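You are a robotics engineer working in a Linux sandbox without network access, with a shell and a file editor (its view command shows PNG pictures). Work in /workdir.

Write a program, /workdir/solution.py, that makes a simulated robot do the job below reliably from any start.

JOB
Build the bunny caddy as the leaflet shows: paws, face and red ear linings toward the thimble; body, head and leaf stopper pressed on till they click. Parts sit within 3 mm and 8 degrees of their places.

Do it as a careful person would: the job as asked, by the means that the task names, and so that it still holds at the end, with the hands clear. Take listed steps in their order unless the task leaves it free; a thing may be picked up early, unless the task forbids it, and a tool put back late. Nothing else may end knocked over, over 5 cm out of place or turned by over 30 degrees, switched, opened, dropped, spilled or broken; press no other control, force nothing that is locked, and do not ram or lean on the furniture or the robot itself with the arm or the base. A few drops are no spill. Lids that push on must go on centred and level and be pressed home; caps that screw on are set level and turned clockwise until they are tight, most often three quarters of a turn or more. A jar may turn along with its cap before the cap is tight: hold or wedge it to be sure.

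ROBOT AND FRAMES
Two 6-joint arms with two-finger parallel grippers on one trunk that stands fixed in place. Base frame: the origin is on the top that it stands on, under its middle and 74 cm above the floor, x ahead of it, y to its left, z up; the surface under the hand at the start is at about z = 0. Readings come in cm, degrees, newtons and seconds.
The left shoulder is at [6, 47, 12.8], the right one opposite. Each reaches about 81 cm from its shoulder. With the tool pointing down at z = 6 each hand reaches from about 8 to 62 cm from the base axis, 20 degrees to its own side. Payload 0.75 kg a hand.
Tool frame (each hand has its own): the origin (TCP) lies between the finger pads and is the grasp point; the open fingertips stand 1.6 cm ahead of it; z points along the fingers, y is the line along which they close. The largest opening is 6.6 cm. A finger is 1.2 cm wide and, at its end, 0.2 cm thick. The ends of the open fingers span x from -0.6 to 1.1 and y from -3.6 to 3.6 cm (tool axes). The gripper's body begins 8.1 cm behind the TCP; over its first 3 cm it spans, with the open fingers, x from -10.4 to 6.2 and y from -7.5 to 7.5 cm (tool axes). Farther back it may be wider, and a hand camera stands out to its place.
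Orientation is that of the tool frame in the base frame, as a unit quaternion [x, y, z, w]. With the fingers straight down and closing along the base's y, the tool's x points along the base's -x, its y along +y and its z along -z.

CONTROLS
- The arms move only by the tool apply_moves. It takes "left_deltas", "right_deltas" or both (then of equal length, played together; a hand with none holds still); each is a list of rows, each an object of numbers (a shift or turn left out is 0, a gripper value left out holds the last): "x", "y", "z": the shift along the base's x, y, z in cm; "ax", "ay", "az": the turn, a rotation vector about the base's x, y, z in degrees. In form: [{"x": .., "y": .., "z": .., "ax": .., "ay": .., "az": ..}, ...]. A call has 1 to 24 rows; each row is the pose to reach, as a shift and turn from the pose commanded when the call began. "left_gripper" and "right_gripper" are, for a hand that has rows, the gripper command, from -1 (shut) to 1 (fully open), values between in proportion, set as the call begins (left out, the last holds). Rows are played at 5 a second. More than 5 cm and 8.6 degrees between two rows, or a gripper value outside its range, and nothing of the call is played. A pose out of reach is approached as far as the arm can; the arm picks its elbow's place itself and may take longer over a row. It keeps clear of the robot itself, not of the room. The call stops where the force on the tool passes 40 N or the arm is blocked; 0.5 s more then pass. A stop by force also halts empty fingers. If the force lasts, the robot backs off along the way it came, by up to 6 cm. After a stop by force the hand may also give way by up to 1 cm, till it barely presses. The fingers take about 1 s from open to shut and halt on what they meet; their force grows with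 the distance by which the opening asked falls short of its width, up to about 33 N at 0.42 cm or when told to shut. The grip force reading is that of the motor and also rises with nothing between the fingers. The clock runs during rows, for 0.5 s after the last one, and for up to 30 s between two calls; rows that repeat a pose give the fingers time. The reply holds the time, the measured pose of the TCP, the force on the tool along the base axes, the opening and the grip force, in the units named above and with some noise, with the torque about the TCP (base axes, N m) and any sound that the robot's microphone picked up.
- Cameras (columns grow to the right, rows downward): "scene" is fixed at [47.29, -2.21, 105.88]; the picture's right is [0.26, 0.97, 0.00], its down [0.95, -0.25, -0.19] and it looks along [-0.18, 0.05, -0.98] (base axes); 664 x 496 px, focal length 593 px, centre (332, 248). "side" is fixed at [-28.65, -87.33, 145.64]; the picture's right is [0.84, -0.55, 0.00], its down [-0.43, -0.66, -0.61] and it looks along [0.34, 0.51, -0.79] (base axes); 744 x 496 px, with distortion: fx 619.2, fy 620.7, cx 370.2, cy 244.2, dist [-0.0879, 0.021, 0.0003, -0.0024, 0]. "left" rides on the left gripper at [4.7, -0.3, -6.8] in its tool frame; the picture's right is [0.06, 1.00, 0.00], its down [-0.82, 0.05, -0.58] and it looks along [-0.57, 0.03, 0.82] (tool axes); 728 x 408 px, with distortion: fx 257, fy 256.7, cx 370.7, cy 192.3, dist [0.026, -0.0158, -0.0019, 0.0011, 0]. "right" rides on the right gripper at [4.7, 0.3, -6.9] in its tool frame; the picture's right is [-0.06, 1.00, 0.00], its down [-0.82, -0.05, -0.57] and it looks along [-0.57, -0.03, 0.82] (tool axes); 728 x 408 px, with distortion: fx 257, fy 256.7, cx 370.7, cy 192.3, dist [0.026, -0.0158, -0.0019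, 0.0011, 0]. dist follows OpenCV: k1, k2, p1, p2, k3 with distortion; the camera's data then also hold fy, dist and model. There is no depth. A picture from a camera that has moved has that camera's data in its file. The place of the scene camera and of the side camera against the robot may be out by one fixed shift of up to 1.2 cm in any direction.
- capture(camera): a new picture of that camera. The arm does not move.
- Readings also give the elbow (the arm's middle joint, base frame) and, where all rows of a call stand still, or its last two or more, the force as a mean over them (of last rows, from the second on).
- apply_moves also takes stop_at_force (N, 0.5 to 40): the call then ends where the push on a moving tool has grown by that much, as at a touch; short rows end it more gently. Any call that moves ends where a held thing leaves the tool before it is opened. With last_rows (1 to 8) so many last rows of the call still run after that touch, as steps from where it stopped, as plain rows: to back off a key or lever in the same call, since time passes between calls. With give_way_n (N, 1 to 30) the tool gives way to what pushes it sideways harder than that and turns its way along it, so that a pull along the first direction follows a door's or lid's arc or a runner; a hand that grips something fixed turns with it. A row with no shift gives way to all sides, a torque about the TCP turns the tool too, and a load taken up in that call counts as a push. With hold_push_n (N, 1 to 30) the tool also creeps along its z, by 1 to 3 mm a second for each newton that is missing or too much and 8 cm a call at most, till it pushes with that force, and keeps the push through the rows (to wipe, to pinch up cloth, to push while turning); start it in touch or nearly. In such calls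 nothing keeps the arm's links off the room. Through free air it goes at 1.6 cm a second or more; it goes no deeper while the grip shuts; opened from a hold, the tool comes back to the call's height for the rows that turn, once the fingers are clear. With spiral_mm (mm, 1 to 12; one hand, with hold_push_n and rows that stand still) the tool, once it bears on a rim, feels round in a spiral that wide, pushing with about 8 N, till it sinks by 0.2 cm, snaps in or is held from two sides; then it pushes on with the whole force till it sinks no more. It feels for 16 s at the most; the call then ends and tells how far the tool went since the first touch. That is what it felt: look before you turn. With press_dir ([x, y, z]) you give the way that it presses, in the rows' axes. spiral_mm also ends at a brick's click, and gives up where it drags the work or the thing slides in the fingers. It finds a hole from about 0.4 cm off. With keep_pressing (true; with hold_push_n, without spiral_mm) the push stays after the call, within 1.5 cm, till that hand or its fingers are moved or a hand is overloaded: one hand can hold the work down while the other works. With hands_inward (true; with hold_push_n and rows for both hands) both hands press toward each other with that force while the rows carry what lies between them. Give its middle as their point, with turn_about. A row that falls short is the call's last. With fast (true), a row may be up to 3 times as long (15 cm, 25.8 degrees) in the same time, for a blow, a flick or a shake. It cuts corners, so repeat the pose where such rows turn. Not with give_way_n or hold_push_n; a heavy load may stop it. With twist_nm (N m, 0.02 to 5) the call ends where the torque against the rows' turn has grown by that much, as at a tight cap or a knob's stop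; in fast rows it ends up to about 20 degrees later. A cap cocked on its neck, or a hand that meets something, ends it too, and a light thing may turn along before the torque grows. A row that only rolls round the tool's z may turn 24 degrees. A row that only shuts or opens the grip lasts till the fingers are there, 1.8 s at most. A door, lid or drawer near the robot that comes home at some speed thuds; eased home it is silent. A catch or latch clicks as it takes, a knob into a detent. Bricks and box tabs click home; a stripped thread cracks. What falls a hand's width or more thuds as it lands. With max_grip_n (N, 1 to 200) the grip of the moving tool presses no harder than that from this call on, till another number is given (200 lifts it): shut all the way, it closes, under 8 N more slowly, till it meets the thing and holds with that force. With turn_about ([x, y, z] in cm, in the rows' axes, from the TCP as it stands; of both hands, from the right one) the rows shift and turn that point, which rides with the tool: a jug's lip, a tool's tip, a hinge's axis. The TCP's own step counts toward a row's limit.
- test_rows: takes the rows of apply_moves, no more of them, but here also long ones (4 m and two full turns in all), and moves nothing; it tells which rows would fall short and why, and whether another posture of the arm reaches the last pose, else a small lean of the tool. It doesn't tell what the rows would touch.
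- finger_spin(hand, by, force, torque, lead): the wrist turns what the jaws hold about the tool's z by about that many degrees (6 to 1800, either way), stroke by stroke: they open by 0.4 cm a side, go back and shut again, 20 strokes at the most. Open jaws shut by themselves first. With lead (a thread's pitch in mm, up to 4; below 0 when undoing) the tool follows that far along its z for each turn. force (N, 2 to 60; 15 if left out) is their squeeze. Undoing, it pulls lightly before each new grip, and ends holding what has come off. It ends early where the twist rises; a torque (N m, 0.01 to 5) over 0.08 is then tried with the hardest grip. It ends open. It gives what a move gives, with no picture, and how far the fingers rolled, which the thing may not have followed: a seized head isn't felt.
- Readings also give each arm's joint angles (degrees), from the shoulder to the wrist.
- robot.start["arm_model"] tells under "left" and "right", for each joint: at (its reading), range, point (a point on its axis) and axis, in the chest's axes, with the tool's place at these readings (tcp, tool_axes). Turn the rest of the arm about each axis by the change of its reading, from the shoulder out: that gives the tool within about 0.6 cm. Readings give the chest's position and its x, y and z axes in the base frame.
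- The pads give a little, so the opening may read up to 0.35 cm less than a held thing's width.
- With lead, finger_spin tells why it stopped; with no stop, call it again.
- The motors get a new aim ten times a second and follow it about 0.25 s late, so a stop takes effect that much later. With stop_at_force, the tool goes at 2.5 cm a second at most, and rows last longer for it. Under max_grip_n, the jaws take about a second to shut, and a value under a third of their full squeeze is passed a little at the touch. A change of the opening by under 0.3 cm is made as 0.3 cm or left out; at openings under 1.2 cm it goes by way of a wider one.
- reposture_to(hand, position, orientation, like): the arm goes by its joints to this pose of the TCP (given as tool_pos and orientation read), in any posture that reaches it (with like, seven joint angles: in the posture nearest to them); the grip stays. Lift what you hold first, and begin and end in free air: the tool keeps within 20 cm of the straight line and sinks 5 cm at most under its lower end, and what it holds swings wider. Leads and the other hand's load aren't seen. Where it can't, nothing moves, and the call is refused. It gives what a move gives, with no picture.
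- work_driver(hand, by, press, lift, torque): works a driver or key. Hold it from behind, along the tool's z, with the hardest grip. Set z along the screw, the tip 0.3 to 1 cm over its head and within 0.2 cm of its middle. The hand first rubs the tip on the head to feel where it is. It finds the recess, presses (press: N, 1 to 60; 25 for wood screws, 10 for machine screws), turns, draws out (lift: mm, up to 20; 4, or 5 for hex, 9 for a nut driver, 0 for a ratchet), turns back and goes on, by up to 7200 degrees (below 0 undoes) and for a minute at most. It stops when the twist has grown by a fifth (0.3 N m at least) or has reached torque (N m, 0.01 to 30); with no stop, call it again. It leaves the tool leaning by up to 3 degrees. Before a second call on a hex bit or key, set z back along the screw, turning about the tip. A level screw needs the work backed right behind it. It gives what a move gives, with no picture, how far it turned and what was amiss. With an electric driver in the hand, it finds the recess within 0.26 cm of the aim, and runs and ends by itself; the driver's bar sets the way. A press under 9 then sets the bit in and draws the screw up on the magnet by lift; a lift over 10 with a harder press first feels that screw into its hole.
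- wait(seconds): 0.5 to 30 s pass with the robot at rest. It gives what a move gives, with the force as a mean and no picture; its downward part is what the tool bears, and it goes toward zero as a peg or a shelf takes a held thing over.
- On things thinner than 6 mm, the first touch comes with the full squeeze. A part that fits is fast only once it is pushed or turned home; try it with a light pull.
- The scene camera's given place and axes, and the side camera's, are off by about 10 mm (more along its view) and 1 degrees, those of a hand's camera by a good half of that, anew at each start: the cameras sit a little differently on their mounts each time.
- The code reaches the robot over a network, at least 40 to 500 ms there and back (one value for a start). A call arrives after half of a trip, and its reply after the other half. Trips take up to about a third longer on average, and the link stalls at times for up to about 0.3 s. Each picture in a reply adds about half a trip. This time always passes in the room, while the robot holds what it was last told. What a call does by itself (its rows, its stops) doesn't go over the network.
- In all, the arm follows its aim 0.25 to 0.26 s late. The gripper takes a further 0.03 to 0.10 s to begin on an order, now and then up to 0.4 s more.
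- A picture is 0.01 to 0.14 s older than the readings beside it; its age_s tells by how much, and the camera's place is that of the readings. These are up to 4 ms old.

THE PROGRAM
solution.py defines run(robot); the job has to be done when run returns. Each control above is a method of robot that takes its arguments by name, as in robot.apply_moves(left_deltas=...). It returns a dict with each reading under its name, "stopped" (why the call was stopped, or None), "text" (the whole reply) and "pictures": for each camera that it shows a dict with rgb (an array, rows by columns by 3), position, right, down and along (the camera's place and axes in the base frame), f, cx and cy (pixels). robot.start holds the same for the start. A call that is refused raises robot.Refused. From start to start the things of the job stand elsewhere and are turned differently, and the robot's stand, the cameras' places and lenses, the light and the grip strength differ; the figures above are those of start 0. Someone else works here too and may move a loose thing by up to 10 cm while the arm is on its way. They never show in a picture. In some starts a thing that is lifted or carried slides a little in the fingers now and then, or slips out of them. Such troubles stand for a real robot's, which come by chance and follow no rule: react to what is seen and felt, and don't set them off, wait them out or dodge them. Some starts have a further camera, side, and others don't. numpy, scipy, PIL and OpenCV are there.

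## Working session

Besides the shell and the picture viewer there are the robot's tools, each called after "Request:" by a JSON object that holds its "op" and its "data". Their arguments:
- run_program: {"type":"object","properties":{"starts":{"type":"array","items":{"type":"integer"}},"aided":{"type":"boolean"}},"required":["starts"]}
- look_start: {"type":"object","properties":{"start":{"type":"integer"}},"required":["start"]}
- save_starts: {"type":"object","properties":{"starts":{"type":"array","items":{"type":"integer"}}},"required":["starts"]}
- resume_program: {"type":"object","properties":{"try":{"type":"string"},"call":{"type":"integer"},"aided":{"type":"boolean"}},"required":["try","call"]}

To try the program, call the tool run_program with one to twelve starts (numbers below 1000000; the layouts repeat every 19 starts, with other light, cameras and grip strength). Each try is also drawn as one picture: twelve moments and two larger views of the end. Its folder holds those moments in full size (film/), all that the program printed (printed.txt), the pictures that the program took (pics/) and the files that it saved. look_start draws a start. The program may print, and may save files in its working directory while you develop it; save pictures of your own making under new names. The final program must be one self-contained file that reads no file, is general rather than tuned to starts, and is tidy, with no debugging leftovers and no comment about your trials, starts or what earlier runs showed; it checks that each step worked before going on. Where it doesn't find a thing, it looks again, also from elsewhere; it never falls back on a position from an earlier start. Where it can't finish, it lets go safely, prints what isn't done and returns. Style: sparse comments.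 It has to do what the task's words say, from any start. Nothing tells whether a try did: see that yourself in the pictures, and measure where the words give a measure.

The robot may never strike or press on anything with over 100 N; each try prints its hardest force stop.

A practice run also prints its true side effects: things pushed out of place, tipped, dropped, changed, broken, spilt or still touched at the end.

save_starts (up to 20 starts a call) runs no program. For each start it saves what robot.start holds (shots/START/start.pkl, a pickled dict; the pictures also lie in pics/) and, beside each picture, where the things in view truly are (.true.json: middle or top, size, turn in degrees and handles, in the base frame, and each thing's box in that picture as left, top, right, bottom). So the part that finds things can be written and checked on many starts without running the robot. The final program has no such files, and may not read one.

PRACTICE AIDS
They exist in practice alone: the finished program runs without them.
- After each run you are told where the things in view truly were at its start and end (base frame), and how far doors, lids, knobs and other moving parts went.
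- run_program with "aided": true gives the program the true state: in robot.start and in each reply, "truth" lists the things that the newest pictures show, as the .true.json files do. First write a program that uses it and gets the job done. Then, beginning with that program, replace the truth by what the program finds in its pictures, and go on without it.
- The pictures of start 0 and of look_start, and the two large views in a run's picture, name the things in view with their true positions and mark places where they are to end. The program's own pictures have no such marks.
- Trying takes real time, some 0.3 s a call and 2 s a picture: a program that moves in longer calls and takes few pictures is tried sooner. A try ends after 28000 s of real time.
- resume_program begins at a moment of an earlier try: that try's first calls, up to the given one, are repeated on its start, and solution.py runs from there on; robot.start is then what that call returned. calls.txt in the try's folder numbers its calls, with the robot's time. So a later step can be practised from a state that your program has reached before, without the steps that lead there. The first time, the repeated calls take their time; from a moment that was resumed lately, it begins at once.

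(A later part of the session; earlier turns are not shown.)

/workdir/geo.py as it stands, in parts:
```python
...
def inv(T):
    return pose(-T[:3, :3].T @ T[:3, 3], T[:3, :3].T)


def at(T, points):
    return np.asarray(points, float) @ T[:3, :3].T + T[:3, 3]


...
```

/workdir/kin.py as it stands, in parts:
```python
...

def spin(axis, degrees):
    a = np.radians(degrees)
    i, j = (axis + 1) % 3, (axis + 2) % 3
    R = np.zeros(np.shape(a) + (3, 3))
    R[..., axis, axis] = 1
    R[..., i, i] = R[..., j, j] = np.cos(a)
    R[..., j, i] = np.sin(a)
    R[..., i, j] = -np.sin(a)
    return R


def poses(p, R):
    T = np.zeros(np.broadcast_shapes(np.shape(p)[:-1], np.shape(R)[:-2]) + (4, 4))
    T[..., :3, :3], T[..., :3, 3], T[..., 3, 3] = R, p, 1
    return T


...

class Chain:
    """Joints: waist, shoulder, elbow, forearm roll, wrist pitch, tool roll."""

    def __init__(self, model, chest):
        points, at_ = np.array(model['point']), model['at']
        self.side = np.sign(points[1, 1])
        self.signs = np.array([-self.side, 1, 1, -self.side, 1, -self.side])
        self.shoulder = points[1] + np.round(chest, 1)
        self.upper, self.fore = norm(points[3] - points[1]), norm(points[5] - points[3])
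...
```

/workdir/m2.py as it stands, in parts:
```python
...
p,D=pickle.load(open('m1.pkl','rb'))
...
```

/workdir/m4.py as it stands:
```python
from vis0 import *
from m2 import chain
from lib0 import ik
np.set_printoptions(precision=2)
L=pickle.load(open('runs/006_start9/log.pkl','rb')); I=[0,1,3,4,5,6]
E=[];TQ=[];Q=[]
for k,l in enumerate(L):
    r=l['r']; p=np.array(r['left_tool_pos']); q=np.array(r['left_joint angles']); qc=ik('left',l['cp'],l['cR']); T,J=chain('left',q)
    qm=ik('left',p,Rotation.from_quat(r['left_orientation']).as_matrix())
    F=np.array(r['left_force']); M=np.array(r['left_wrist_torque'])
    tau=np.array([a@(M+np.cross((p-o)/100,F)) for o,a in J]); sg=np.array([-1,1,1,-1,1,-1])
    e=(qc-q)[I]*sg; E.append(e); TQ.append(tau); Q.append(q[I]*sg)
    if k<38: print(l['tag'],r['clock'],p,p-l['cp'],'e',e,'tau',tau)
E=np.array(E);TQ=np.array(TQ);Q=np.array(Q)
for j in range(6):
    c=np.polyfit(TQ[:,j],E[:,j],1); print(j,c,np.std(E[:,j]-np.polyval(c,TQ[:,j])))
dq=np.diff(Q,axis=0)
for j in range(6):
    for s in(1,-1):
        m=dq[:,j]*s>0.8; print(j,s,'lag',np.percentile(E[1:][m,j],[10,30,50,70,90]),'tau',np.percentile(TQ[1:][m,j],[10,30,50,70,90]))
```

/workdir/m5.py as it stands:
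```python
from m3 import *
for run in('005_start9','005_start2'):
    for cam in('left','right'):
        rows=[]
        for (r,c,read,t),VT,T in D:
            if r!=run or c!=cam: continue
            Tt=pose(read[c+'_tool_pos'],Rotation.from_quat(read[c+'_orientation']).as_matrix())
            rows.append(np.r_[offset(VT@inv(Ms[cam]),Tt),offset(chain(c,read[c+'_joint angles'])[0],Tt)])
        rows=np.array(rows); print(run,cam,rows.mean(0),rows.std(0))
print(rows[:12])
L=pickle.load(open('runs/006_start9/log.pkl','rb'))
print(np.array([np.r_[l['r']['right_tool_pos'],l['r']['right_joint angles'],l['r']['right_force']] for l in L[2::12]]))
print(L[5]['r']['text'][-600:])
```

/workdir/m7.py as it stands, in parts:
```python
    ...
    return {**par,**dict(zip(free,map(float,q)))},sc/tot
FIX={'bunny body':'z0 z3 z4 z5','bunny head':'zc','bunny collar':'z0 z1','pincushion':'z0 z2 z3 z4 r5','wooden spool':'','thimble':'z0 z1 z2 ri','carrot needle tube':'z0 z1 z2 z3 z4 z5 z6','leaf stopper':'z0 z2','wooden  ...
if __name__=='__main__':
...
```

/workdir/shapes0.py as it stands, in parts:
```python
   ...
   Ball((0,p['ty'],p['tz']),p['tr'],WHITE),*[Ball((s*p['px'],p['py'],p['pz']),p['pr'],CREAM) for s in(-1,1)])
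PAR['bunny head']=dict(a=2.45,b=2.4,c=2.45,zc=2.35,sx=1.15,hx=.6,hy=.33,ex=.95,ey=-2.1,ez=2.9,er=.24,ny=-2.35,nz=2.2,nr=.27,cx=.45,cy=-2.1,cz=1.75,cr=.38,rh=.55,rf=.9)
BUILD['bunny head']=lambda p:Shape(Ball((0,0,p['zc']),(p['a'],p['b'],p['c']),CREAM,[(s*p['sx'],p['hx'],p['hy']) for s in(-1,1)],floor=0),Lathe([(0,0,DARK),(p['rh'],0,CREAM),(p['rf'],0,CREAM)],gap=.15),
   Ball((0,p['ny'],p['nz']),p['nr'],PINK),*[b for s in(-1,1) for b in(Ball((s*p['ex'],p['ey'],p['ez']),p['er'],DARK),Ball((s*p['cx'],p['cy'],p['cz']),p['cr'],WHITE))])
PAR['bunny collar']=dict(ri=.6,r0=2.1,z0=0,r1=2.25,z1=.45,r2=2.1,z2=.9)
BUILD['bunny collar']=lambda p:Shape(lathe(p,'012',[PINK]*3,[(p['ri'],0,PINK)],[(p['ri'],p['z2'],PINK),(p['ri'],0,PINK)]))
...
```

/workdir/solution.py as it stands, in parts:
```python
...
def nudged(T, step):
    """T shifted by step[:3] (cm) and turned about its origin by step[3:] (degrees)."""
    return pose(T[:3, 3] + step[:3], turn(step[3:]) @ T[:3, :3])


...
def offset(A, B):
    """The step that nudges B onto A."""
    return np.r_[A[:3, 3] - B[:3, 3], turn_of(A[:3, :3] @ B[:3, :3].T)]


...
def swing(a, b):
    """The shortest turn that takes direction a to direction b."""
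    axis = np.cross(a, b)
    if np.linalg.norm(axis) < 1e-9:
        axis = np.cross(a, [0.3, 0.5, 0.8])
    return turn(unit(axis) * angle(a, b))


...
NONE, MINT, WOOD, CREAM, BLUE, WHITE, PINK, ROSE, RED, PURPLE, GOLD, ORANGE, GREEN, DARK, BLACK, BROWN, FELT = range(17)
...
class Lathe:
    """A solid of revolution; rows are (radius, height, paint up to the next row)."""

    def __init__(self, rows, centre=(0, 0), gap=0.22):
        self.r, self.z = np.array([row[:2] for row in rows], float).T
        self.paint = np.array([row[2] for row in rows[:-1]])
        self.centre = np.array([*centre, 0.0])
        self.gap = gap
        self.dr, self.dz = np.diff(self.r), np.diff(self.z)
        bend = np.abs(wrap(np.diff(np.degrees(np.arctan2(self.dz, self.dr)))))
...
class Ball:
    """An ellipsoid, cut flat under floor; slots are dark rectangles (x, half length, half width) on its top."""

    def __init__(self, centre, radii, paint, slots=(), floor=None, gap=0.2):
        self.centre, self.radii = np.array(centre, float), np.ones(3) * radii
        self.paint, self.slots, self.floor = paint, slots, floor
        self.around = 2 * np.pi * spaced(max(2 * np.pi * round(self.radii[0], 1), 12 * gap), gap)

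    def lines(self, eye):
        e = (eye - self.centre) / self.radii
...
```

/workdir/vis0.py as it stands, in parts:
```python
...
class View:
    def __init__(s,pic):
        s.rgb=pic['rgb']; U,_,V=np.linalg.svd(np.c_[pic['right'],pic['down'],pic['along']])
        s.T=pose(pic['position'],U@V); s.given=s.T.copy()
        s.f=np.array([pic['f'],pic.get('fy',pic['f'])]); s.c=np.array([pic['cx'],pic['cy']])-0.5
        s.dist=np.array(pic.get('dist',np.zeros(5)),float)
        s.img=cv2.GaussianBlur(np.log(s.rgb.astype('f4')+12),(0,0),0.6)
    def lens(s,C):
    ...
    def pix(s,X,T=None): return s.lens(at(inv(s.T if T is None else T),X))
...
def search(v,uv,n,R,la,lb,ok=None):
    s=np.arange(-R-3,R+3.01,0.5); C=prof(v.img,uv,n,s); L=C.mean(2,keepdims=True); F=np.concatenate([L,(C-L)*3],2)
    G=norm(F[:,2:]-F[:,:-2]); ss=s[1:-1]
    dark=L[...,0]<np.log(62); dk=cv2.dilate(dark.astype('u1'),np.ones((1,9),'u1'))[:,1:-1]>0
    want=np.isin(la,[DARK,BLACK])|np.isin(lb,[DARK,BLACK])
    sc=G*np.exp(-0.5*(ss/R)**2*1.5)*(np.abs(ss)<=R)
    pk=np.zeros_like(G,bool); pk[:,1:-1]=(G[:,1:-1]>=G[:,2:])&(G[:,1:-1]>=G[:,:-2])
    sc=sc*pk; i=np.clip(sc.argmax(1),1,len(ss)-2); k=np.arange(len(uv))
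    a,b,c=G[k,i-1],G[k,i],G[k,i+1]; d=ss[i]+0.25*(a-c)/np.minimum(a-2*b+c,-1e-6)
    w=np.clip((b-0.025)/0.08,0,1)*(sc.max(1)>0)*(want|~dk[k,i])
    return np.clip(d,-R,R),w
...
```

View /workdir/view/a.png

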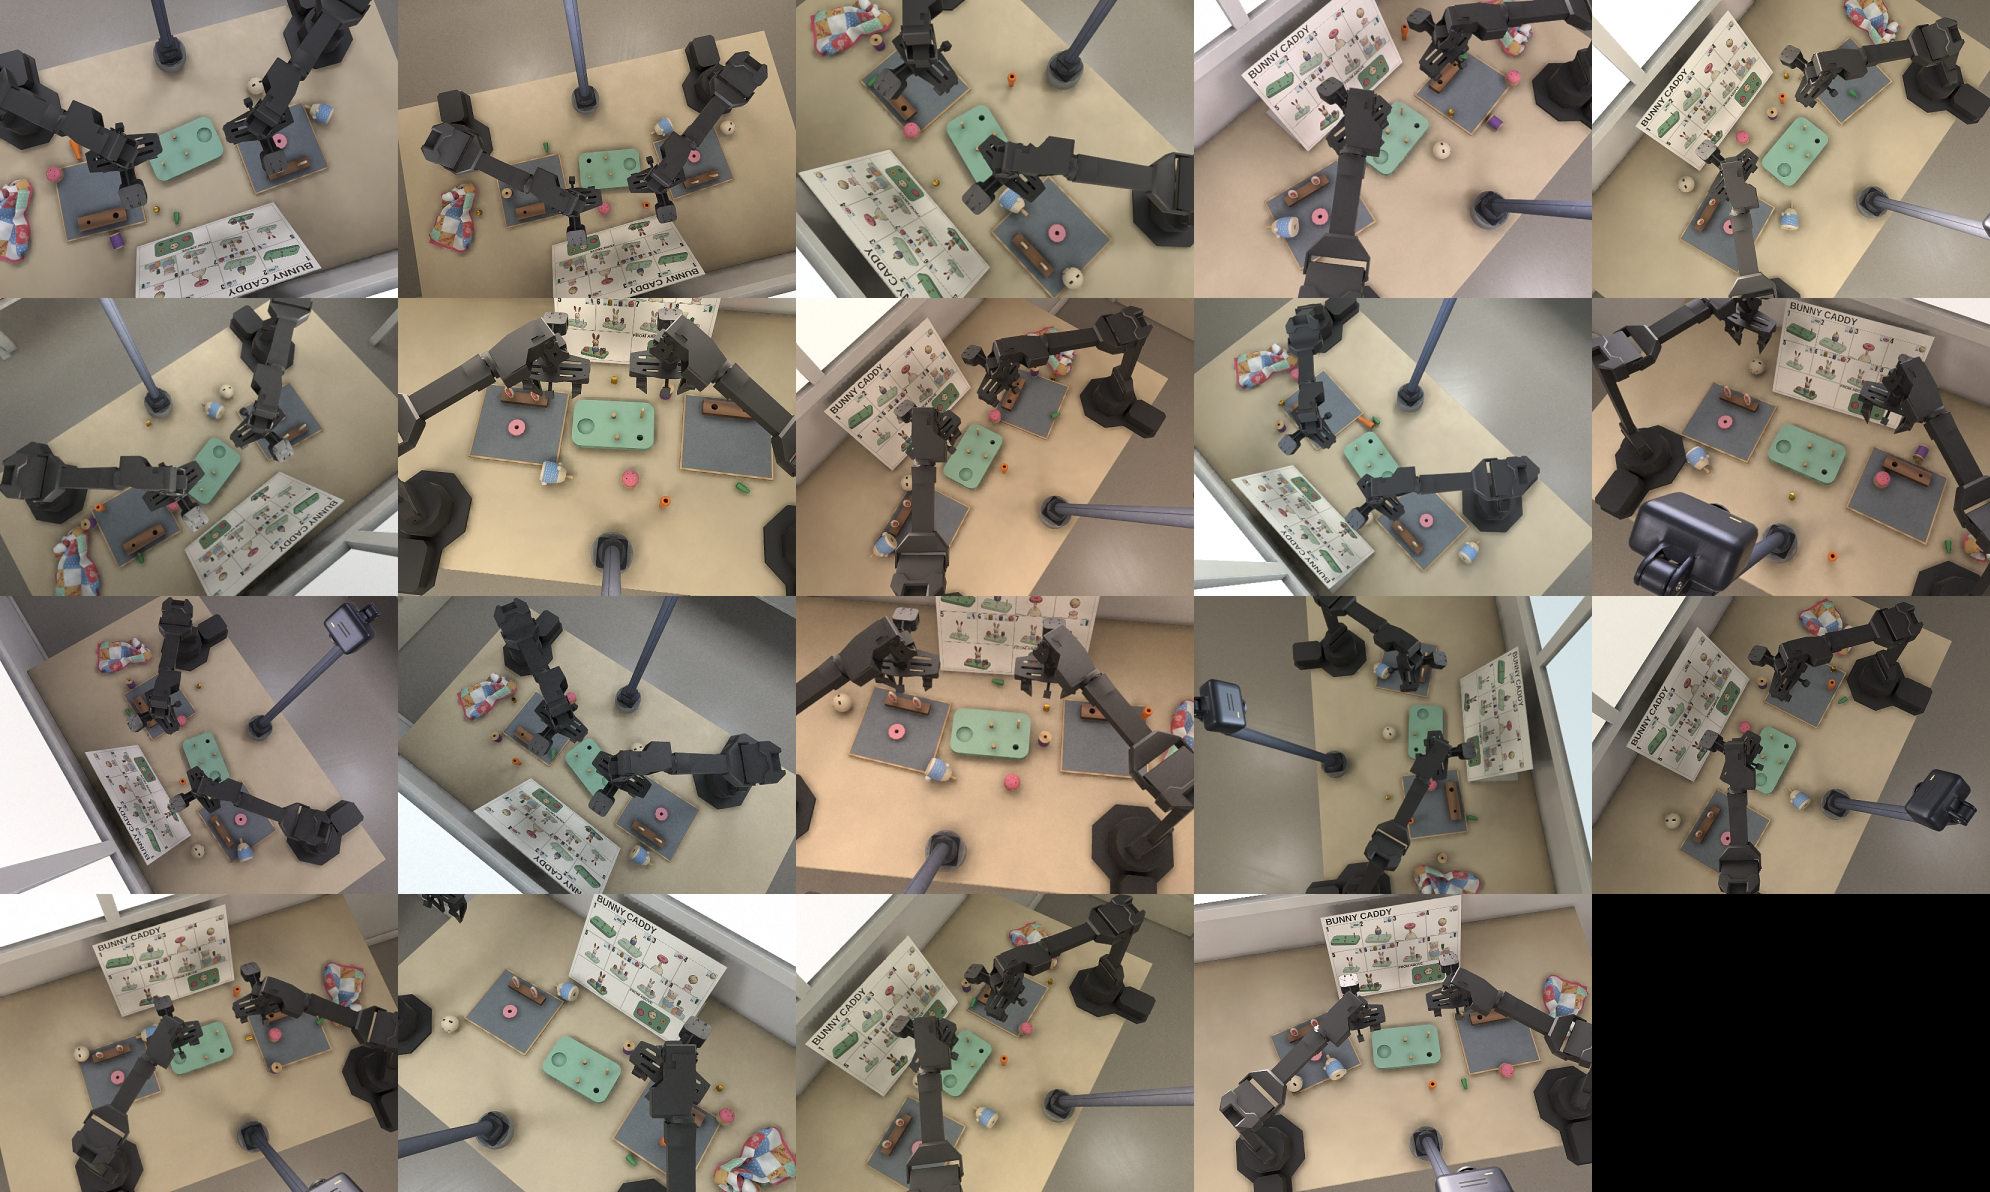

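```bash
cd /workdir && cat > t1.py <<'E'
from vis0 import *
L=pickle.load(open(f'runs/007_start3/cal.pkl','rb'))
l=L[3]; print({k:v for k,v in l['pic'].items() if k!='rgb'}); print(l['read'])
for run in('007_start3','007_start17'):
  L=pickle.load(open(f'runs/{run}/cal.pkl','rb'))
  for cam in('left','right'):
    o=[]
    for l in L:
        if l['cam']!=cam or l['tag']=='finger': continue
        v=View(l['pic']); v.T=l['C']
        P=np.stack(np.meshgrid(np.arange(0,50,1.),np.arange(-40,40,1.),[0]),-1).reshape(-1,3); uv=v.pix(P); ok=(uv>0).all(1)&(uv<[727,407]).all(1)&(at(inv(v.T),P)[:,2]>1)
        i=np.rint(uv[ok]).astype(int); c=cv2.blur(v.rgb,(3,3))[i[:,1],i[:,0]].astype(float)+8; u=np.log(c[:,[0,2]]/c[:,1:2]); k=(u[:,0]-u[:,1]>.1)&(c[:,1]>100)&(u[:,0]<.25)&(u[:,0]>0)
        if k.sum()>100: o.append([*np.median(u[k],0),np.median(c[k,1])])
    o=np.array(o); print(run,cam,o.mean(0),o.std(0),o.min(0),o.max(0))
E
python t1.py; cat runs/007_start3/calls.txt | head -5; ls runs/007_start3
```

```text
{'position': array([14.49,  0.54, 19.47]), 'right': array([-0.143,  0.989, -0.032]), 'down': array([0.37 , 0.084, 0.925]), 'along': array([ 0.918,  0.121, -0.378]), 'f': 257.0, 'cx': 370.7, 'cy': 192.3, 'fy': 256.7, 'dist': array([ 0.026, -0.016, -0.002,  0.001,  0.   ]), 'model': 'radial', 'age_s': 0.026}
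{'stopped': None, 'clock': 39.8, 'left_tool_pos': [22.14, 1.42, 16.29], 'left_orientation': [-0.045, 0.959, 0.014, 0.281], 'left_force': [1.9, -13.6, 1.4], 'left_mean force': [1.9, -15.18, 2.14], 'left_wrist_torque': [0.25, 0.07, 0.14], 'left_finger_gap': 6.61, 'left_finger_force': 0.1, 'left_joint angles': [83.4, 23.3, 0.0, 76.2, -33.1, 81.5, 94.0], 'left_elbow': [7.98, 29.79, 38.0], 'right_tool_pos': [25.65, -38.27, 24.03], 'right_orientation': [-0.216, 0.976, 0.003, -0.001], 'right_force': [2.1, 1.1, -0.4], 'right_mean force': [2.31, 0.99, 0.62], 'right_wrist_torque': [0.02, 0.03, 0.04], 'right_finger_gap': 6.61, 'right_finger_force': 0.1, 'right_joint angles': [23.6, -27.2, 0.0, 113.8, 0.4, 93.5, -1.5], 'right_elbow': [-1.69, -50.41, 42.2], 'chest position': [0.0, -0.0, 12.8], 'chest axes': [[1.0, 0.0, 0.0], [0.0, 1.0, 0.0], [0.0, 0.0, 1.0]]}
007_start3 left [  0.099  -0.13  192.24 ] [ 0.004  0.011 14.063] [  0.092  -0.154 152.   ] [  0.107  -0.111 216.   ]
007_start3 right [  0.07   -0.145 181.443] [ 0.004  0.009 15.696] [  0.061  -0.157 157.   ] [  0.08   -0.126 222.   ]
007_start17 left [  0.1    -0.21  167.828] [ 0.006  0.003 20.108] [  0.085  -0.217 123.   ] [  0.111  -0.202 199.   ]
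007_start17 right [  0.101  -0.226 161.739] [ 0.006  0.008 15.549] [  0.085  -0.242 129.5  ] [  0.109  -0.21  190.   ]
1 3.8 s apply_moves
2 7.8 s apply_moves
3 8.9 s apply_moves
4 13.4 s apply_moves
5 18.0 s apply_moves
cal.pkl
calls.txt
film
film.png
log.pkl
pics
printed.txt
solution.py
```

```bash
cd /workdir && mkdir -p old && cp geo.py old/geo_v1.py && mv m1.py m2.py m3.py m4.py m5.py lib0.py survey.py old/ && cat build.sh && cat > geo.py <<'E'
import numpy as np
import cv2
from scipy.spatial import ConvexHull
from scipy.spatial.transform import Rotation

X_AXIS, Y_AXIS, UP = np.eye(3)


# ---------------------------------------------------------------- poses

def norm(v):
    return np.sqrt(np.einsum('...i,...i', v, v))


def unit(v):
    v = np.asarray(v, float)
    return v / np.maximum(norm(v), 1e-12)[..., None]


def turn(vector):
    return cv2.Rodrigues(np.radians(np.asarray(vector, float)))[0]


def turn_of(R):
    return Rotation.from_matrix(R).as_rotvec(degrees=True)


def spin(axis, degrees):
    a = np.radians(degrees)
    i, j = (axis + 1) % 3, (axis + 2) % 3
    R = np.zeros(np.shape(a) + (3, 3))
    R[..., axis, axis] = 1
    R[..., i, i] = R[..., j, j] = np.cos(a)
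    R[..., j, i] = np.sin(a)
    R[..., i, j] = -np.sin(a)
    return R


def rx(a):
    return spin(0, a)


def ry(a):
    return spin(1, a)


def rz(a):
    return spin(2, a)


def leaning(toward, tilt, roll=0):
    """Axes whose z points down, leaned by tilt toward that azimuth and rolled about itself."""
    return rz(toward) @ ry(180 - np.asarray(tilt)) @ rz(roll)


def pose(p=(0, 0, 0), R=np.eye(3)):
    T = np.zeros(np.broadcast_shapes(np.shape(p)[:-1], np.shape(R)[:-2]) + (4, 4))
    T[..., :3, :3], T[..., :3, 3], T[..., 3, 3] = R, p, 1
    return T


def inv(T):
    R = np.swapaxes(T[..., :3, :3], -1, -2)
    return pose(-(R @ T[..., :3, 3:])[..., 0], R)


def at(T, points):
    points = np.asarray(points, float)
    origin = T[..., None, :3, 3] if points.ndim > 1 else T[..., :3, 3]
    return points @ np.swapaxes(T[..., :3, :3], -1, -2) + origin


def nudged(T, step):
    """T shifted by step[:3] (cm) and turned about its origin by step[3:] (degrees)."""
    return pose(T[:3, 3] + step[:3], turn(step[3:]) @ T[:3, :3])


def shifted(T, d):
    return pose(T[..., :3, 3] + d, T[..., :3, :3])


def offset(A, B):
    """The step that nudges B onto A."""
    return np.r_[A[:3, 3] - B[:3, 3], turn_of(A[:3, :3] @ B[:3, :3].T)]


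def angle(a, b):
    return np.degrees(np.arccos(np.clip((unit(a) * unit(b)).sum(-1), -1, 1)))


def swing(a, b):
    """The shortest turn that takes direction a to direction b."""
    axis = np.cross(a, b)
    if norm(axis) < 1e-9:
        axis = np.cross(a, [0.3, 0.5, 0.8])
    return turn(unit(axis) * angle(a, b))


def azimuth(v):
    return np.degrees(np.arctan2(v[..., 1], v[..., 0]))


def wrap(a):
    return (a + 180) % 360 - 180


def grid(*axes):
    return np.stack(np.meshgrid(*axes, indexing='ij'), -1).reshape(-1, len(axes)).astype(float)


# ---------------------------------------------------------------- shapes
# Each piece gives its edge lines as seen from an eye, casts rays, and tells its distance from points.

(NONE, DARK, TABLE, MINT, WOOD, CREAM, BLUE, WHITE, PINK, ROSE, RED, PURPLE, GOLD, ORANGE, GREEN, BROWN,
 FELT) = range(17)


def spaced(length, gap):
    n = max(1, int(round(length / gap)))
    return (np.arange(n) + 0.5) / n


class Lathe:
    """A solid of revolution; rows are (radius, height, paint up to the next row)."""

    def __init__(self, rows, centre=(0, 0), gap=0.18):
        self.r, self.z = np.array([row[:2] for row in rows], float).T
        self.paint = np.array([row[2] for row in rows[:-1]])
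        self.centre = np.array([*centre, 0.0])
        self.box = self.centre + [[s * self.r.max(), s * self.r.max(), z]
                                  for s, z in ((-1, self.z.min()), (1, self.z.max()))]
        self.dr, self.dz = np.diff(self.r), np.diff(self.z)
        self.solid = self.dz.max() > 0
        bend = np.abs(wrap(np.diff(np.degrees(np.arctan2(self.dz, self.dr)))))
        rims = np.r_[True, (bend > 50) | (np.diff(self.paint) != 0), True] & (self.r > 0)
        rings = [(r, z, a) for r, z in zip(self.r[rims], self.z[rims])
                 for a in 2 * np.pi * spaced(max(2 * np.pi * round(r, 1), 14 * gap), gap)]
        r, z, a = np.array(rings).reshape(-1, 3).T
        self.rim = np.c_[r * np.cos(a), r * np.sin(a), z]
        self.rim_way = np.c_[-np.sin(a), np.cos(a), 0 * a]
        walls = [(i, s) for i in np.flatnonzero(self.dz > 1e-6)
                 for s in spaced(round(np.hypot(self.dr[i], self.dz[i]), 1), gap)]
        i, s = np.array(walls).reshape(-1, 2).T
        i = i.astype(int)
        self.wall = self.r[i] + s * self.dr[i], self.z[i] + s * self.dz[i], self.dr[i] / self.dz[i]

    def lines(self, eye):
        e = eye - self.centre
        r, z, slope = self.wall
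        c = (r + slope * (e[2] - z)) / max(np.hypot(e[0], e[1]), 1e-6)
        half = np.arccos(np.where(np.abs(c) < 1, c, np.nan))
        points, ways = [self.rim], [self.rim_way]
        for a in (np.arctan2(e[1], e[0]) + half, np.arctan2(e[1], e[0]) - half):
            points.append(np.c_[r * np.cos(a), r * np.sin(a), z])
            ways.append(np.c_[slope * np.cos(a), slope * np.sin(a), 1 + 0 * a])
        return np.vstack(points) + self.centre, np.vstack(ways)

    def cast(self, eye, D):
        e = eye - self.centre
        flat = np.abs(self.dz) < 1e-6
        k = self.dr / np.where(flat, 1, self.dz)
        r0 = self.r[:-1] + k * (e[2] - self.z[:-1])
        dz = D[:, 2:]
        a = (D[:, :2] ** 2).sum(1, keepdims=True) - (k * dz) ** 2
        b = (D[:, :2] @ e[:2])[:, None] - r0 * k * dz
        root = np.sqrt(b * b - a * (e[0] ** 2 + e[1] ** 2 - r0 ** 2))
        t = np.where(flat, (self.z[:-1] - e[2]) / dz, (-b - np.sign(self.dz) * root) / a)
        x, y = e[0] + t * D[:, :1], e[1] + t * D[:, 1:2]
        s = np.where(flat, (np.sqrt(x * x + y * y) - self.r[:-1]) / self.dr,
                     (e[2] + t * dz - self.z[:-1]) / self.dz)
        t = np.where((s >= 0) & (s <= 1) & (t > 0), t, np.inf)
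        i, n = t.argmin(1), np.arange(len(D))
        out = unit(np.c_[x[n, i], y[n, i]])
        return t[n, i], self.paint[i], unit(np.c_[out * self.dz[i, None], -self.dr[i]])

    def distance(self, P):
        if not self.solid:
            return np.full(len(P), np.inf)
        i = np.flatnonzero(self.dz > 1e-6)
        r, z = norm(P[:, :2] - self.centre[:2])[:, None], P[:, 2:]
        s = np.clip(((r - self.r[i]) * self.dr[i] + (z - self.z[i]) * self.dz[i])
                    / (self.dr[i] ** 2 + self.dz[i] ** 2), 0, 1)
        aside, above = r - self.r[i] - s * self.dr[i], z - self.z[i] - s * self.dz[i]
        inside = (aside < 0) & (z >= self.z[i]) & (z <= self.z[i + 1])
        return np.where(inside, aside, np.sqrt(np.maximum(aside, 0) ** 2 + above ** 2)).min(1)


class Ball:
    """An ellipsoid, cut flat under floor; slots are dark rectangles (x, half length, half width) on its top."""

    def __init__(self, centre, radii, paint, slots=(), floor=None, gap=0.2):
        self.centre, self.radii = np.array(centre, float), np.ones(3) * radii
        self.paint, self.slots, self.floor = paint, slots, floor
        self.box = self.centre + [-self.radii, self.radii]
        self.around = 2 * np.pi * spaced(max(2 * np.pi * round(self.radii[0], 1), 12 * gap), gap)
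        self.marks, self.mark_ways = np.zeros((2, 0, 3))
        for x, hx, hy in slots:
            for side in (-1, 1):
                long = np.c_[x + hx * np.linspace(-0.8, 0.8, 9), np.full(9, side * hy)]
                short = np.c_[np.full(5, x + side * hx), hy * np.linspace(-0.65, 0.65, 5)]
                for q, way in ((long, X_AXIS), (short, Y_AXIS)):
                    P = np.c_[q, self.radii[2] * np.sqrt(1 - ((q / self.radii[:2]) ** 2).sum(1))]
                    n = P / self.radii ** 2
                    self.marks = np.vstack([self.marks, P])
                    self.mark_ways = np.vstack([self.mark_ways, way - UP * (n @ way / n[:, 2])[:, None]])

    def lines(self, eye):
        e = (eye - self.centre) / self.radii
        d = norm(e)
        u = unit([e[1] * 0.79 - e[2] * 0.53, e[2] * 0.31 - e[0] * 0.79, e[0] * 0.53 - e[1] * 0.31])
        v = (e[[1, 2, 0]] * u[[2, 0, 1]] - e[[2, 0, 1]] * u[[1, 2, 0]]) / d
        c, s = np.cos(self.around)[:, None], np.sin(self.around)[:, None]
        outline = (e / d ** 2 + np.sqrt(1 - 1 / d ** 2) * (c * u + s * v)) * self.radii
        return (np.vstack([outline, self.marks]) + self.centre,
                np.vstack([(c * v - s * u) * self.radii, self.mark_ways]))

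    def cast(self, eye, D):
        e, d = (eye - self.centre) / self.radii, D / self.radii
        a, b = (d * d).sum(1), d @ e
        t = (-b - np.sqrt(b * b - a * (e @ e - 1))) / a
        P = eye - self.centre + t[:, None] * D
        paint = np.full(len(D), self.paint)
        for x, hx, hy in self.slots:
            paint[(np.abs(P[:, 0] - x) < hx) & (np.abs(P[:, 1]) < hy) & (P[:, 2] > 0)] = DARK
        if self.floor is not None:
            t[P[:, 2] + self.centre[2] < self.floor] = np.inf
        return np.where(t > 0, t, np.inf), paint, unit(P / self.radii ** 2)

    def distance(self, P):
        return (norm((P - self.centre) / self.radii) - 1) * self.radii.min()


class Hull:
    """The convex hull of corners; holes are upright bores (x, y, radius)."""

    def __init__(self, corners, paint=NONE, holes=()):
        corners = np.asarray(corners, float)
        planes = np.unique(ConvexHull(corners).equations.round(7), axis=0)
        self.normals, self.reach = planes[:, :3], -planes[:, 3]
        self.box = np.array([corners.min(0), corners.max(0)])
        self.paint, self.holes = paint, holes
        self.points = self.ways = np.zeros((0, 3))

    def lines(self, eye):
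        return self.points, self.ways

    def cast(self, eye, D):
        rate = D @ self.normals.T
        t = (self.reach - self.normals @ eye) / rate
        enter = np.where(rate < 0, t, -np.inf)
        face, first = enter.argmax(1), enter.max(1)
        hit = (first < np.where(rate > 0, t, np.inf).min(1)) & (first > 0)
        for x, y, r in self.holes:
            hit &= norm(eye[:2] + first[:, None] * D[:, :2] - [x, y]) > r
        return np.where(hit, first, np.inf), np.full(len(D), self.paint), self.normals[face]

    def distance(self, P):
        return (P @ self.normals.T - self.reach).max(1)


class Slab(Hull):
    """A convex outline in the xy of frame, drawn out from low to high."""

    def __init__(self, outline, low, high, paint, frame=np.eye(4), holes=(), gap=0.3):
        A = np.array(outline, float)
        super().__init__(at(frame, [(*a, z) for a in A for z in (low, high)]), paint, holes)
        rows = [(*(a + s * e), z, *e, 0) for a, e in zip(A, np.roll(A, -1, 0) - A)
                for z in ((low, high) if high - low > 0.05 else (high,)) for s in spaced(round(norm(e), 1), gap)]
        if high - low > gap:
            rows += [(*a, low + s * (high - low), 0, 0, 1) for a in A for s in spaced(round(high - low, 1), gap)]
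        rows = np.array(rows)
        self.points, self.ways = at(frame, rows[:, :3]), rows[:, 3:] @ frame[:3, :3].T


class Shape:
    def __init__(self, *pieces):
        self.pieces = pieces
        self.boxes = np.array([piece.box for piece in pieces])
        self.low, self.high = self.boxes[:, 0].min(0), self.boxes[:, 1].max(0)
        self.middle, self.radius = (self.low + self.high) / 2, norm(self.high - self.low) / 2

    def lines(self, eye):
        with np.errstate(all='ignore'):
            points, ways = zip(*(piece.lines(eye) for piece in self.pieces))
        return np.vstack(points), np.vstack(ways)

    def cast(self, eye, D):
        """Depth, paint and normal along the unit rays D."""
        depth, paint, normal = np.full(len(D), np.inf), np.full(len(D), NONE), np.zeros((len(D), 3))
        middles = self.boxes.mean(1) - eye
        passes = (middles @ D.T) ** 2 > (norm(middles) ** 2 - norm(np.diff(self.boxes, axis=1)[:, 0]) ** 2 / 4)[:, None]
        for piece, near in zip(self.pieces, passes):
            if near.any():
                with np.errstate(all='ignore'):
                    t, p, n = piece.cast(eye, D[near])
                first = t < depth[near]
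                i = np.flatnonzero(near)[first]
                depth[i], paint[i], normal[i] = t[first], p[first], n[first]
        return depth, paint, normal

    def distance(self, P):
        return np.min([piece.distance(P) for piece in self.pieces], 0)


def cast_all(solids, eye, D):
    """Depth, paint and normal of the nearest of the (shape, pose) solids along the unit rays D from eye."""
    depth, paint, normal = np.full(len(D), np.inf), np.full(len(D), NONE), np.zeros((len(D), 3))
    for shape, T in solids:
        middle = at(T, shape.middle) - eye
        near = np.flatnonzero(np.maximum(D @ middle, 0) ** 2 > middle @ middle - shape.radius ** 2)
        if len(near):
            t, p, n = shape.cast((eye - T[:3, 3]) @ T[:3, :3], D[near] @ T[:3, :3])
            first = t < depth[near]
            i = near[first]
            depth[i], paint[i], normal[i] = t[first], p[first], n[first] @ T[:3, :3].T
    return depth, paint, normal


def distance_all(solids, P, within):
    """Distance from each point to the nearest of the solids, where that is under within."""
    best = np.full(len(P), float(within))
    for shape, T in solids:
        local = (P - T[:3, 3]) @ T[:3, :3]
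        near = np.flatnonzero(((local > shape.low - within) & (local < shape.high + within)).all(1))
        if len(near):
            best[near] = np.minimum(best[near], shape.distance(local[near]))
    return best


def rounded(w, h, r, n=8):
    return [(sx * (w / 2 - r) + r * np.cos(a), sy * (h / 2 - r) + r * np.sin(a))
            for k, (sx, sy) in enumerate(((1, 1), (-1, 1), (-1, -1), (1, -1)))
            for a in np.linspace(k * np.pi / 2, (k + 1) * np.pi / 2, n)]


def oblong(w, h, x=0, y=0):
    return [(x + sx * w / 2, y + sy * h / 2) for sx, sy in ((1, 1), (-1, 1), (-1, -1), (1, -1))]
E
python - <<'E'
import re
s=open('/workdir/kin.py').read()
i=s.index('def spin'); j=s.index('class Chain')
s=s[:i]+s[j:]
s=s.replace('poses(','pose(')
for a,b in (('spin(2, ','rz('),('spin(1, ','ry(')): s=s.replace(a,b)
open('/workdir/kin.py','w').write(s)
E
cat kin.py | head -20; python -c "
import pickle;d=pickle.load(open('/workdir/shots/0/start.pkl','rb'));print(d['arm_model']['left']['range'], d.keys())"
```

```text
#!/bin/bash
# usage: build.sh a.py b.py ... -> solution.py
python3 - "$@" <<'PY'
import sys,re,os
mods=[os.path.splitext(f)[0] for f in os.listdir('.') if f.endswith('.py')]
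out=[]
for f in sys.argv[1:]:
    s=open(f).read()
    s=re.sub(r'^from (%s) import .*\n'%'|'.join(mods),'',s,flags=re.M)
    out.append(s.strip('\n'))
open('solution.py','w').write('\n\n\n'.join(out)+'\n')
PY
python3 -c "import ast;ast.parse(open('solution.py').read())"
from geo import *


# ---------------------------------------------------------------- kinematics

class Chain:
    """Joints: waist, shoulder, elbow, forearm roll, wrist pitch, tool roll."""

    def __init__(self, model, chest):
        points, at_ = np.array(model['point']), model['at']
        self.side = np.sign(points[1, 1])
        self.signs = np.array([-self.side, 1, 1, -self.side, 1, -self.side])
        self.shoulder = points[1] + np.round(chest, 1)
        self.upper, self.fore = norm(points[3] - points[1]), norm(points[5] - points[3])
        self.hand = norm(model['tcp'] - points[5])
        self.crank = angle(points[3] - points[1], UP) * np.sign(
            (points[3] - points[1]) @ rz(-self.side * at_[0])[:, 0]) - at_[1]

    def forward(self, q):
        """Tool pose, and a point on and the direction of each joint's axis."""
[[-175.0, 175.0], [-104.0, 70.0], [0.0, 0.0], [2.0, 178.0], [-175.0, 175.0], [-105.0, 126.0], [-175.0, 175.0]] dict_keys(['stopped', 'text', 'clock', 'left_tool_pos', 'left_orientation', 'left_force', 'left_wrist_torque', 'left_finger_gap', 'left_finger_force', 'left_joint angles', 'left_elbow', 'right_tool_pos', 'right_orientation', 'right_force', 'right_wrist_torque', 'right_finger_gap', 'right_finger_force', 'right_joint angles', 'right_elbow', 'chest position', 'chest axes', 'pictures', 'arm_model'])
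```

```bash
cd /workdir && wc -l geo.py kin.py && ls . old && python -c "import kin; print('ok')" && cat mosaic.py
```

```text
  337 geo.py
   54 kin.py
  391 total
.:
build.sh
geo.py
kin.py
m1.pkl
m6.py
m7.py
mosaic.py
old
pics
runs
shapes0.py
shots
solution.py
start0
t1.py
view
vis0.py

old:
geo_v1.py
lib0.py
m1.py
m2.py
m3.py
m4.py
m5.py
survey.py
ok
import sys,pickle,cv2,numpy as np
def mosaic(ims,cols,out):
    ims=list(ims)
    h=max(i.shape[0] for i in ims); w=max(i.shape[1] for i in ims)
    ims=[np.pad(i,((0,h-i.shape[0]),(0,w-i.shape[1]),(0,0))) for i in ims]
    while len(ims)%cols: ims.append(np.zeros_like(ims[0]))
    cv2.imwrite(out,np.vstack([np.hstack(ims[i:i+cols]) for i in range(0,len(ims),cols)])[:,:,::-1])
```

```bash
cd /workdir && export OMP_NUM_THREADS=1 && python - <<'E'
import re
s=open('shapes0.py').read()
s=s.replace("PAR['bunny head']=dict(a=2.45,b=2.4,c=2.45,zc=2.35,sx=1.15,hx=.6,hy=.33,ex=.95,ey=-2.1,ez=2.9,er=.24,ny=-2.35,nz=2.2,nr=.27,cx=.45,cy=-2.1,cz=1.75,cr=.38,rh=.55,rf=.9)",
"PAR['bunny head']=dict(a=2.55,b=2.4,c=2.55,zc=2.2,sx=1.135,hx=.5,hy=.33,ex=.93,ey=-2.1,ez=2.85,er=.24,ny=-2.35,nz=2.15,nr=.27,cx=.42,cy=-2.15,cz=1.7,cr=.38,rh=.52,rf=1.25)")
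s=s.replace("PAR['bunny collar']=dict(ri=.6,r0=2.1,z0=0,r1=2.25,z1=.45,r2=2.1,z2=.9)","PAR['bunny collar']=dict(ri=.62,r0=2.1,z0=0,r1=2.25,z1=.45,r2=2.1,z2=.9)")
open('shapes0.py','w').write(s)
s=open('vis0.py').read()
s=s.replace("s.img=cv2.GaussianBlur(np.log(s.rgb.astype('f4')+12),(0,0),0.6)","s.img=np.log(cv2.GaussianBlur(s.rgb.astype('f4'),(0,0),0.6)+12)")
s=s.replace("    a,b,c=G[k,i-1],G[k,i],G[k,i+1]; d=ss[i]+0.25*(a-c)/np.minimum(a-2*b+c,-1e-6)\n",
"""    E=np.exp(C); L2=E.mean(2,keepdims=True); F2=np.concatenate([L2,(E-L2)*2],2); G2=norm(F2[:,2:]-F2[:,:-2]); b=G[k,i]
    for _ in range(3): i=np.clip(i+np.argmax(np.c_[G2[k,i-1],G2[k,i],G2[k,i+1]],1)-1,1,len(ss)-2)
    a2,b2,c2=G2[k,i-1],G2[k,i],G2[k,i+1]; d=ss[i]+np.clip(0.25*(a2-c2)/np.minimum(a2-2*b2+c2,-1e-6),-.25,.25)
""")
open('vis0.py','w').write(s)
s=open('m7.py').read()
s=s.replace("'bunny head':'zc'","'bunny head':''").replace("'carrot needle tube':'z0 z1","'carrot needle tube':'z1").replace("'leaf stopper':'z0 z2'","'leaf stopper':'z0 z2'")
open('m7.py','w').write(s)
E
python m7.py 'bunny body' 'bunny head' pincushion 'wooden spool' thimble 'carrot needle tube' 'leaf stopper' 'bunny collar' && python -c "
from PIL import Image
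ims=[Image.open(f'view/{n}.png') for n in('head','collar','pincushion','thimble')]
ims=[ims[0].crop((0,400,1600,800)),ims[1].crop((0,0,1600,400)),ims[2].crop((0,0,1600,400)),ims[3].crop((0,400,1600,800))]
o=Image.new('RGB',(1600,1600))
for k,i in enumerate(ims): o.paste(i,(0,400*k))
o.save('view/a.png')"
```

```text
Traceback (most recent call last):
  File "/workdir/m7.py", line 66, in <module>
    s=gfit(h,B,par,[],(10,7,5,3),sig=(.001,.001))[1]
      ~~~~^^^^^^^^^^^^^^^^^^^^^^^^^^^^^^^^^^^^^^^
  File "/workdir/m7.py", line 27, in gfit
    d,w=search(v,uv,n,R,la,lb); e=at(inv(T),v.T[:3,3]); J=np.zeros((len(idx),12+len(q)))
        ~~~~~~^^^^^^^^^^^^^^^^
  File "/workdir/vis0.py", line 45, in search
    want=np.isin(la,[DARK,BLACK])|np.isin(lb,[DARK,BLACK])
                          ^^^^^
NameError: name 'BLACK' is not defined
```

View /workdir/view/a.png

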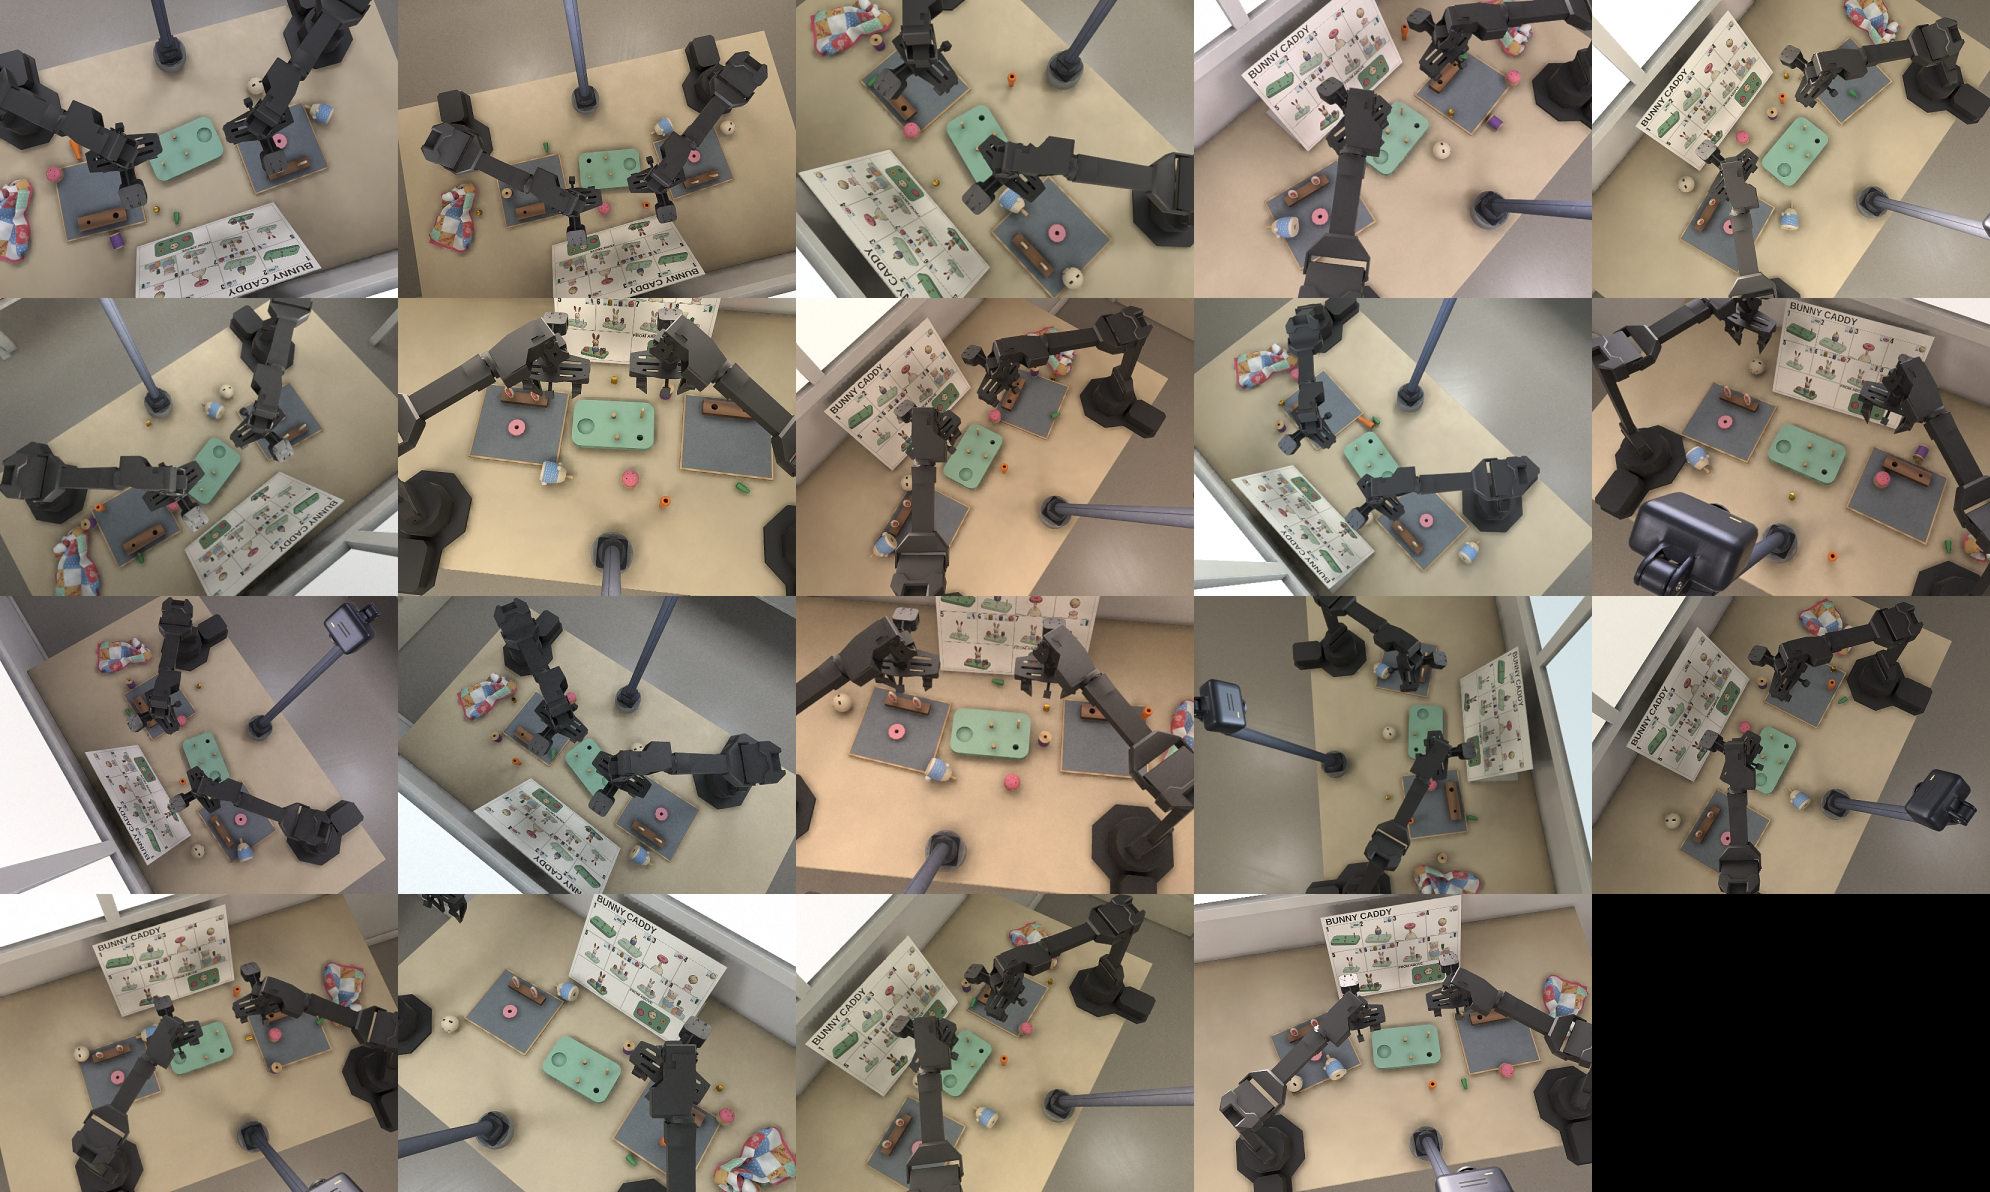

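```bash
cd /workdir && export OMP_NUM_THREADS=1 && sed -i 's/\[DARK,BLACK\]/[DARK]/g' vis0.py && python m7.py 'bunny body' 'bunny head' pincushion 'wooden spool' thimble 'carrot needle tube' 'leaf stopper' 'bunny collar' && python -c "
from PIL import Image
ims=[Image.open(f'view/{n}.png') for n in('head','collar','pincushion','thimble')]
ims=[ims[0].crop((0,400,1600,800)),ims[1].crop((0,0,1600,400)),ims[2].crop((0,0,1600,400)),ims[3].crop((0,400,1600,800))]
o=Image.new('RGB',(1600,1600))
for k,i in enumerate(ims): o.paste(i,(0,400*k))
o.resize((1200,1200)).save('view/b.png')"
```

```text
bunny body 0.84 rh=0.650, r0=2.295, z0=0.000, r1=2.569, z1=0.493, r2=2.652, z2=0.616, r3=2.732, z3=1.800, r4=2.696, z4=2.600, r5=2.577, z5=3.400, r6=2.360, z6=4.287, r7=1.811, z7=5.580, r8=1.306, z8=6.195, rn=0.491, zn=8.282, ty=2.905, tz=1.305, tr=0.879, px=1.101, py=-2.152, pz=4.196, pr=0.638
   centre err [-0.085 -0.088  0.035] yaw -82.0 -82.0 tilt 101.5 101 origin z 3.3
   centre err [ 0.056 -0.091  0.115] yaw -36.0 -36.0 tilt 101.7 101 origin z 4.14
bunny head 0.66 a=2.609, b=2.609, c=2.604, zc=2.212, sx=1.130, hx=0.483, hy=0.325, ex=0.944, ey=-2.008, ez=2.898, er=0.302, ny=-2.350, nz=2.150, nr=0.270, cx=0.557, cy=-2.095, cz=1.756, cr=0.361, rh=0.509, rf=1.401
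   centre err [-0.028  0.084  0.032] yaw -9.4 -16.0 tilt 130.4 131 origin z 3.87
   centre err [-0.027 -0.112  0.029] yaw -37.0 -37.0 tilt 0.1 0 origin z 0.03
pincushion 0.8 r0=2.213, z0=0.000, r1=2.130, z1=1.887, r2=2.166, z2=2.400, r3=1.916, z3=3.050, r4=1.393, z4=3.550, r5=0.600, z5=3.916, zt=3.900
   centre err [-0.071  0.011  0.19 ] yaw 83.5 13.0 tilt 20.4 20 origin z 0.92
   centre err [-0.046  0.029  0.162] yaw -161.7 -162.0 tilt 0.1 0 origin z 0.96
wooden spool 0.68 ri=0.526, R=1.703, t=0.316, r=1.630, h=4.227
   centre err [-0.04  -0.002  0.019] yaw -73.7 -76.0 tilt 0.1 0 origin z 0.02
   centre err [0.027 0.118 0.049] yaw 79.8 -90.0 tilt 90.1 90 origin z 1.65
thimble 0.63 ri=0.800, r0=0.998, z0=0.000, r1=0.902, z1=0.250, r2=0.889, z2=0.350, r3=0.800, z3=1.687, r4=0.542, z4=2.141, zt=2.200
   centre err [ 0.039 -0.024  0.257] yaw -60.4 -60.0 tilt 0.1 0 origin z 0.26
   centre err [0.008 0.034 0.293] yaw 38.8 39.0 tilt 0.4 0 origin z 1.09
carrot needle tube 0.82 r0=0.793, z0=-0.405, r1=0.782, z1=0.800, r2=0.863, z2=1.600, r3=1.009, z3=2.600, r4=1.158, z4=3.600, r5=1.248, z5=4.600, r6=1.223, z6=5.500, r7=1.055, z7=5.821, ri=0.482
   centre err [-0.085  0.032  0.673] yaw 98.5 99.0 tilt 0.1 0 origin z 0.67
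leaf stopper 0.42 r0=0.493, z0=0.000, r1=0.722, z1=0.907, r2=0.693, z2=1.800, r3=0.857, z3=2.942, r4=0.647, z4=3.422
   centre err [ 0.053 -0.104  0.012] yaw -80.0 31.0 tilt 84.7 85 origin z 1.45
   centre err [-0.148 -0.043 -0.026] yaw -164.9 107.0 tilt 84.9 85 origin z 1.42
bunny collar 0.48 ri=0.596, r0=2.275, z0=0.000, r1=2.317, z1=0.450, r2=2.100, z2=0.429
   centre err [-0.017  0.039  0.377] yaw -86.3 -86.0 tilt 0.6 0 origin z 1.23
   centre err [ 0.07  -0.038  0.389] yaw -103.6 -103.0 tilt 1.6 0 origin z 1.24
```

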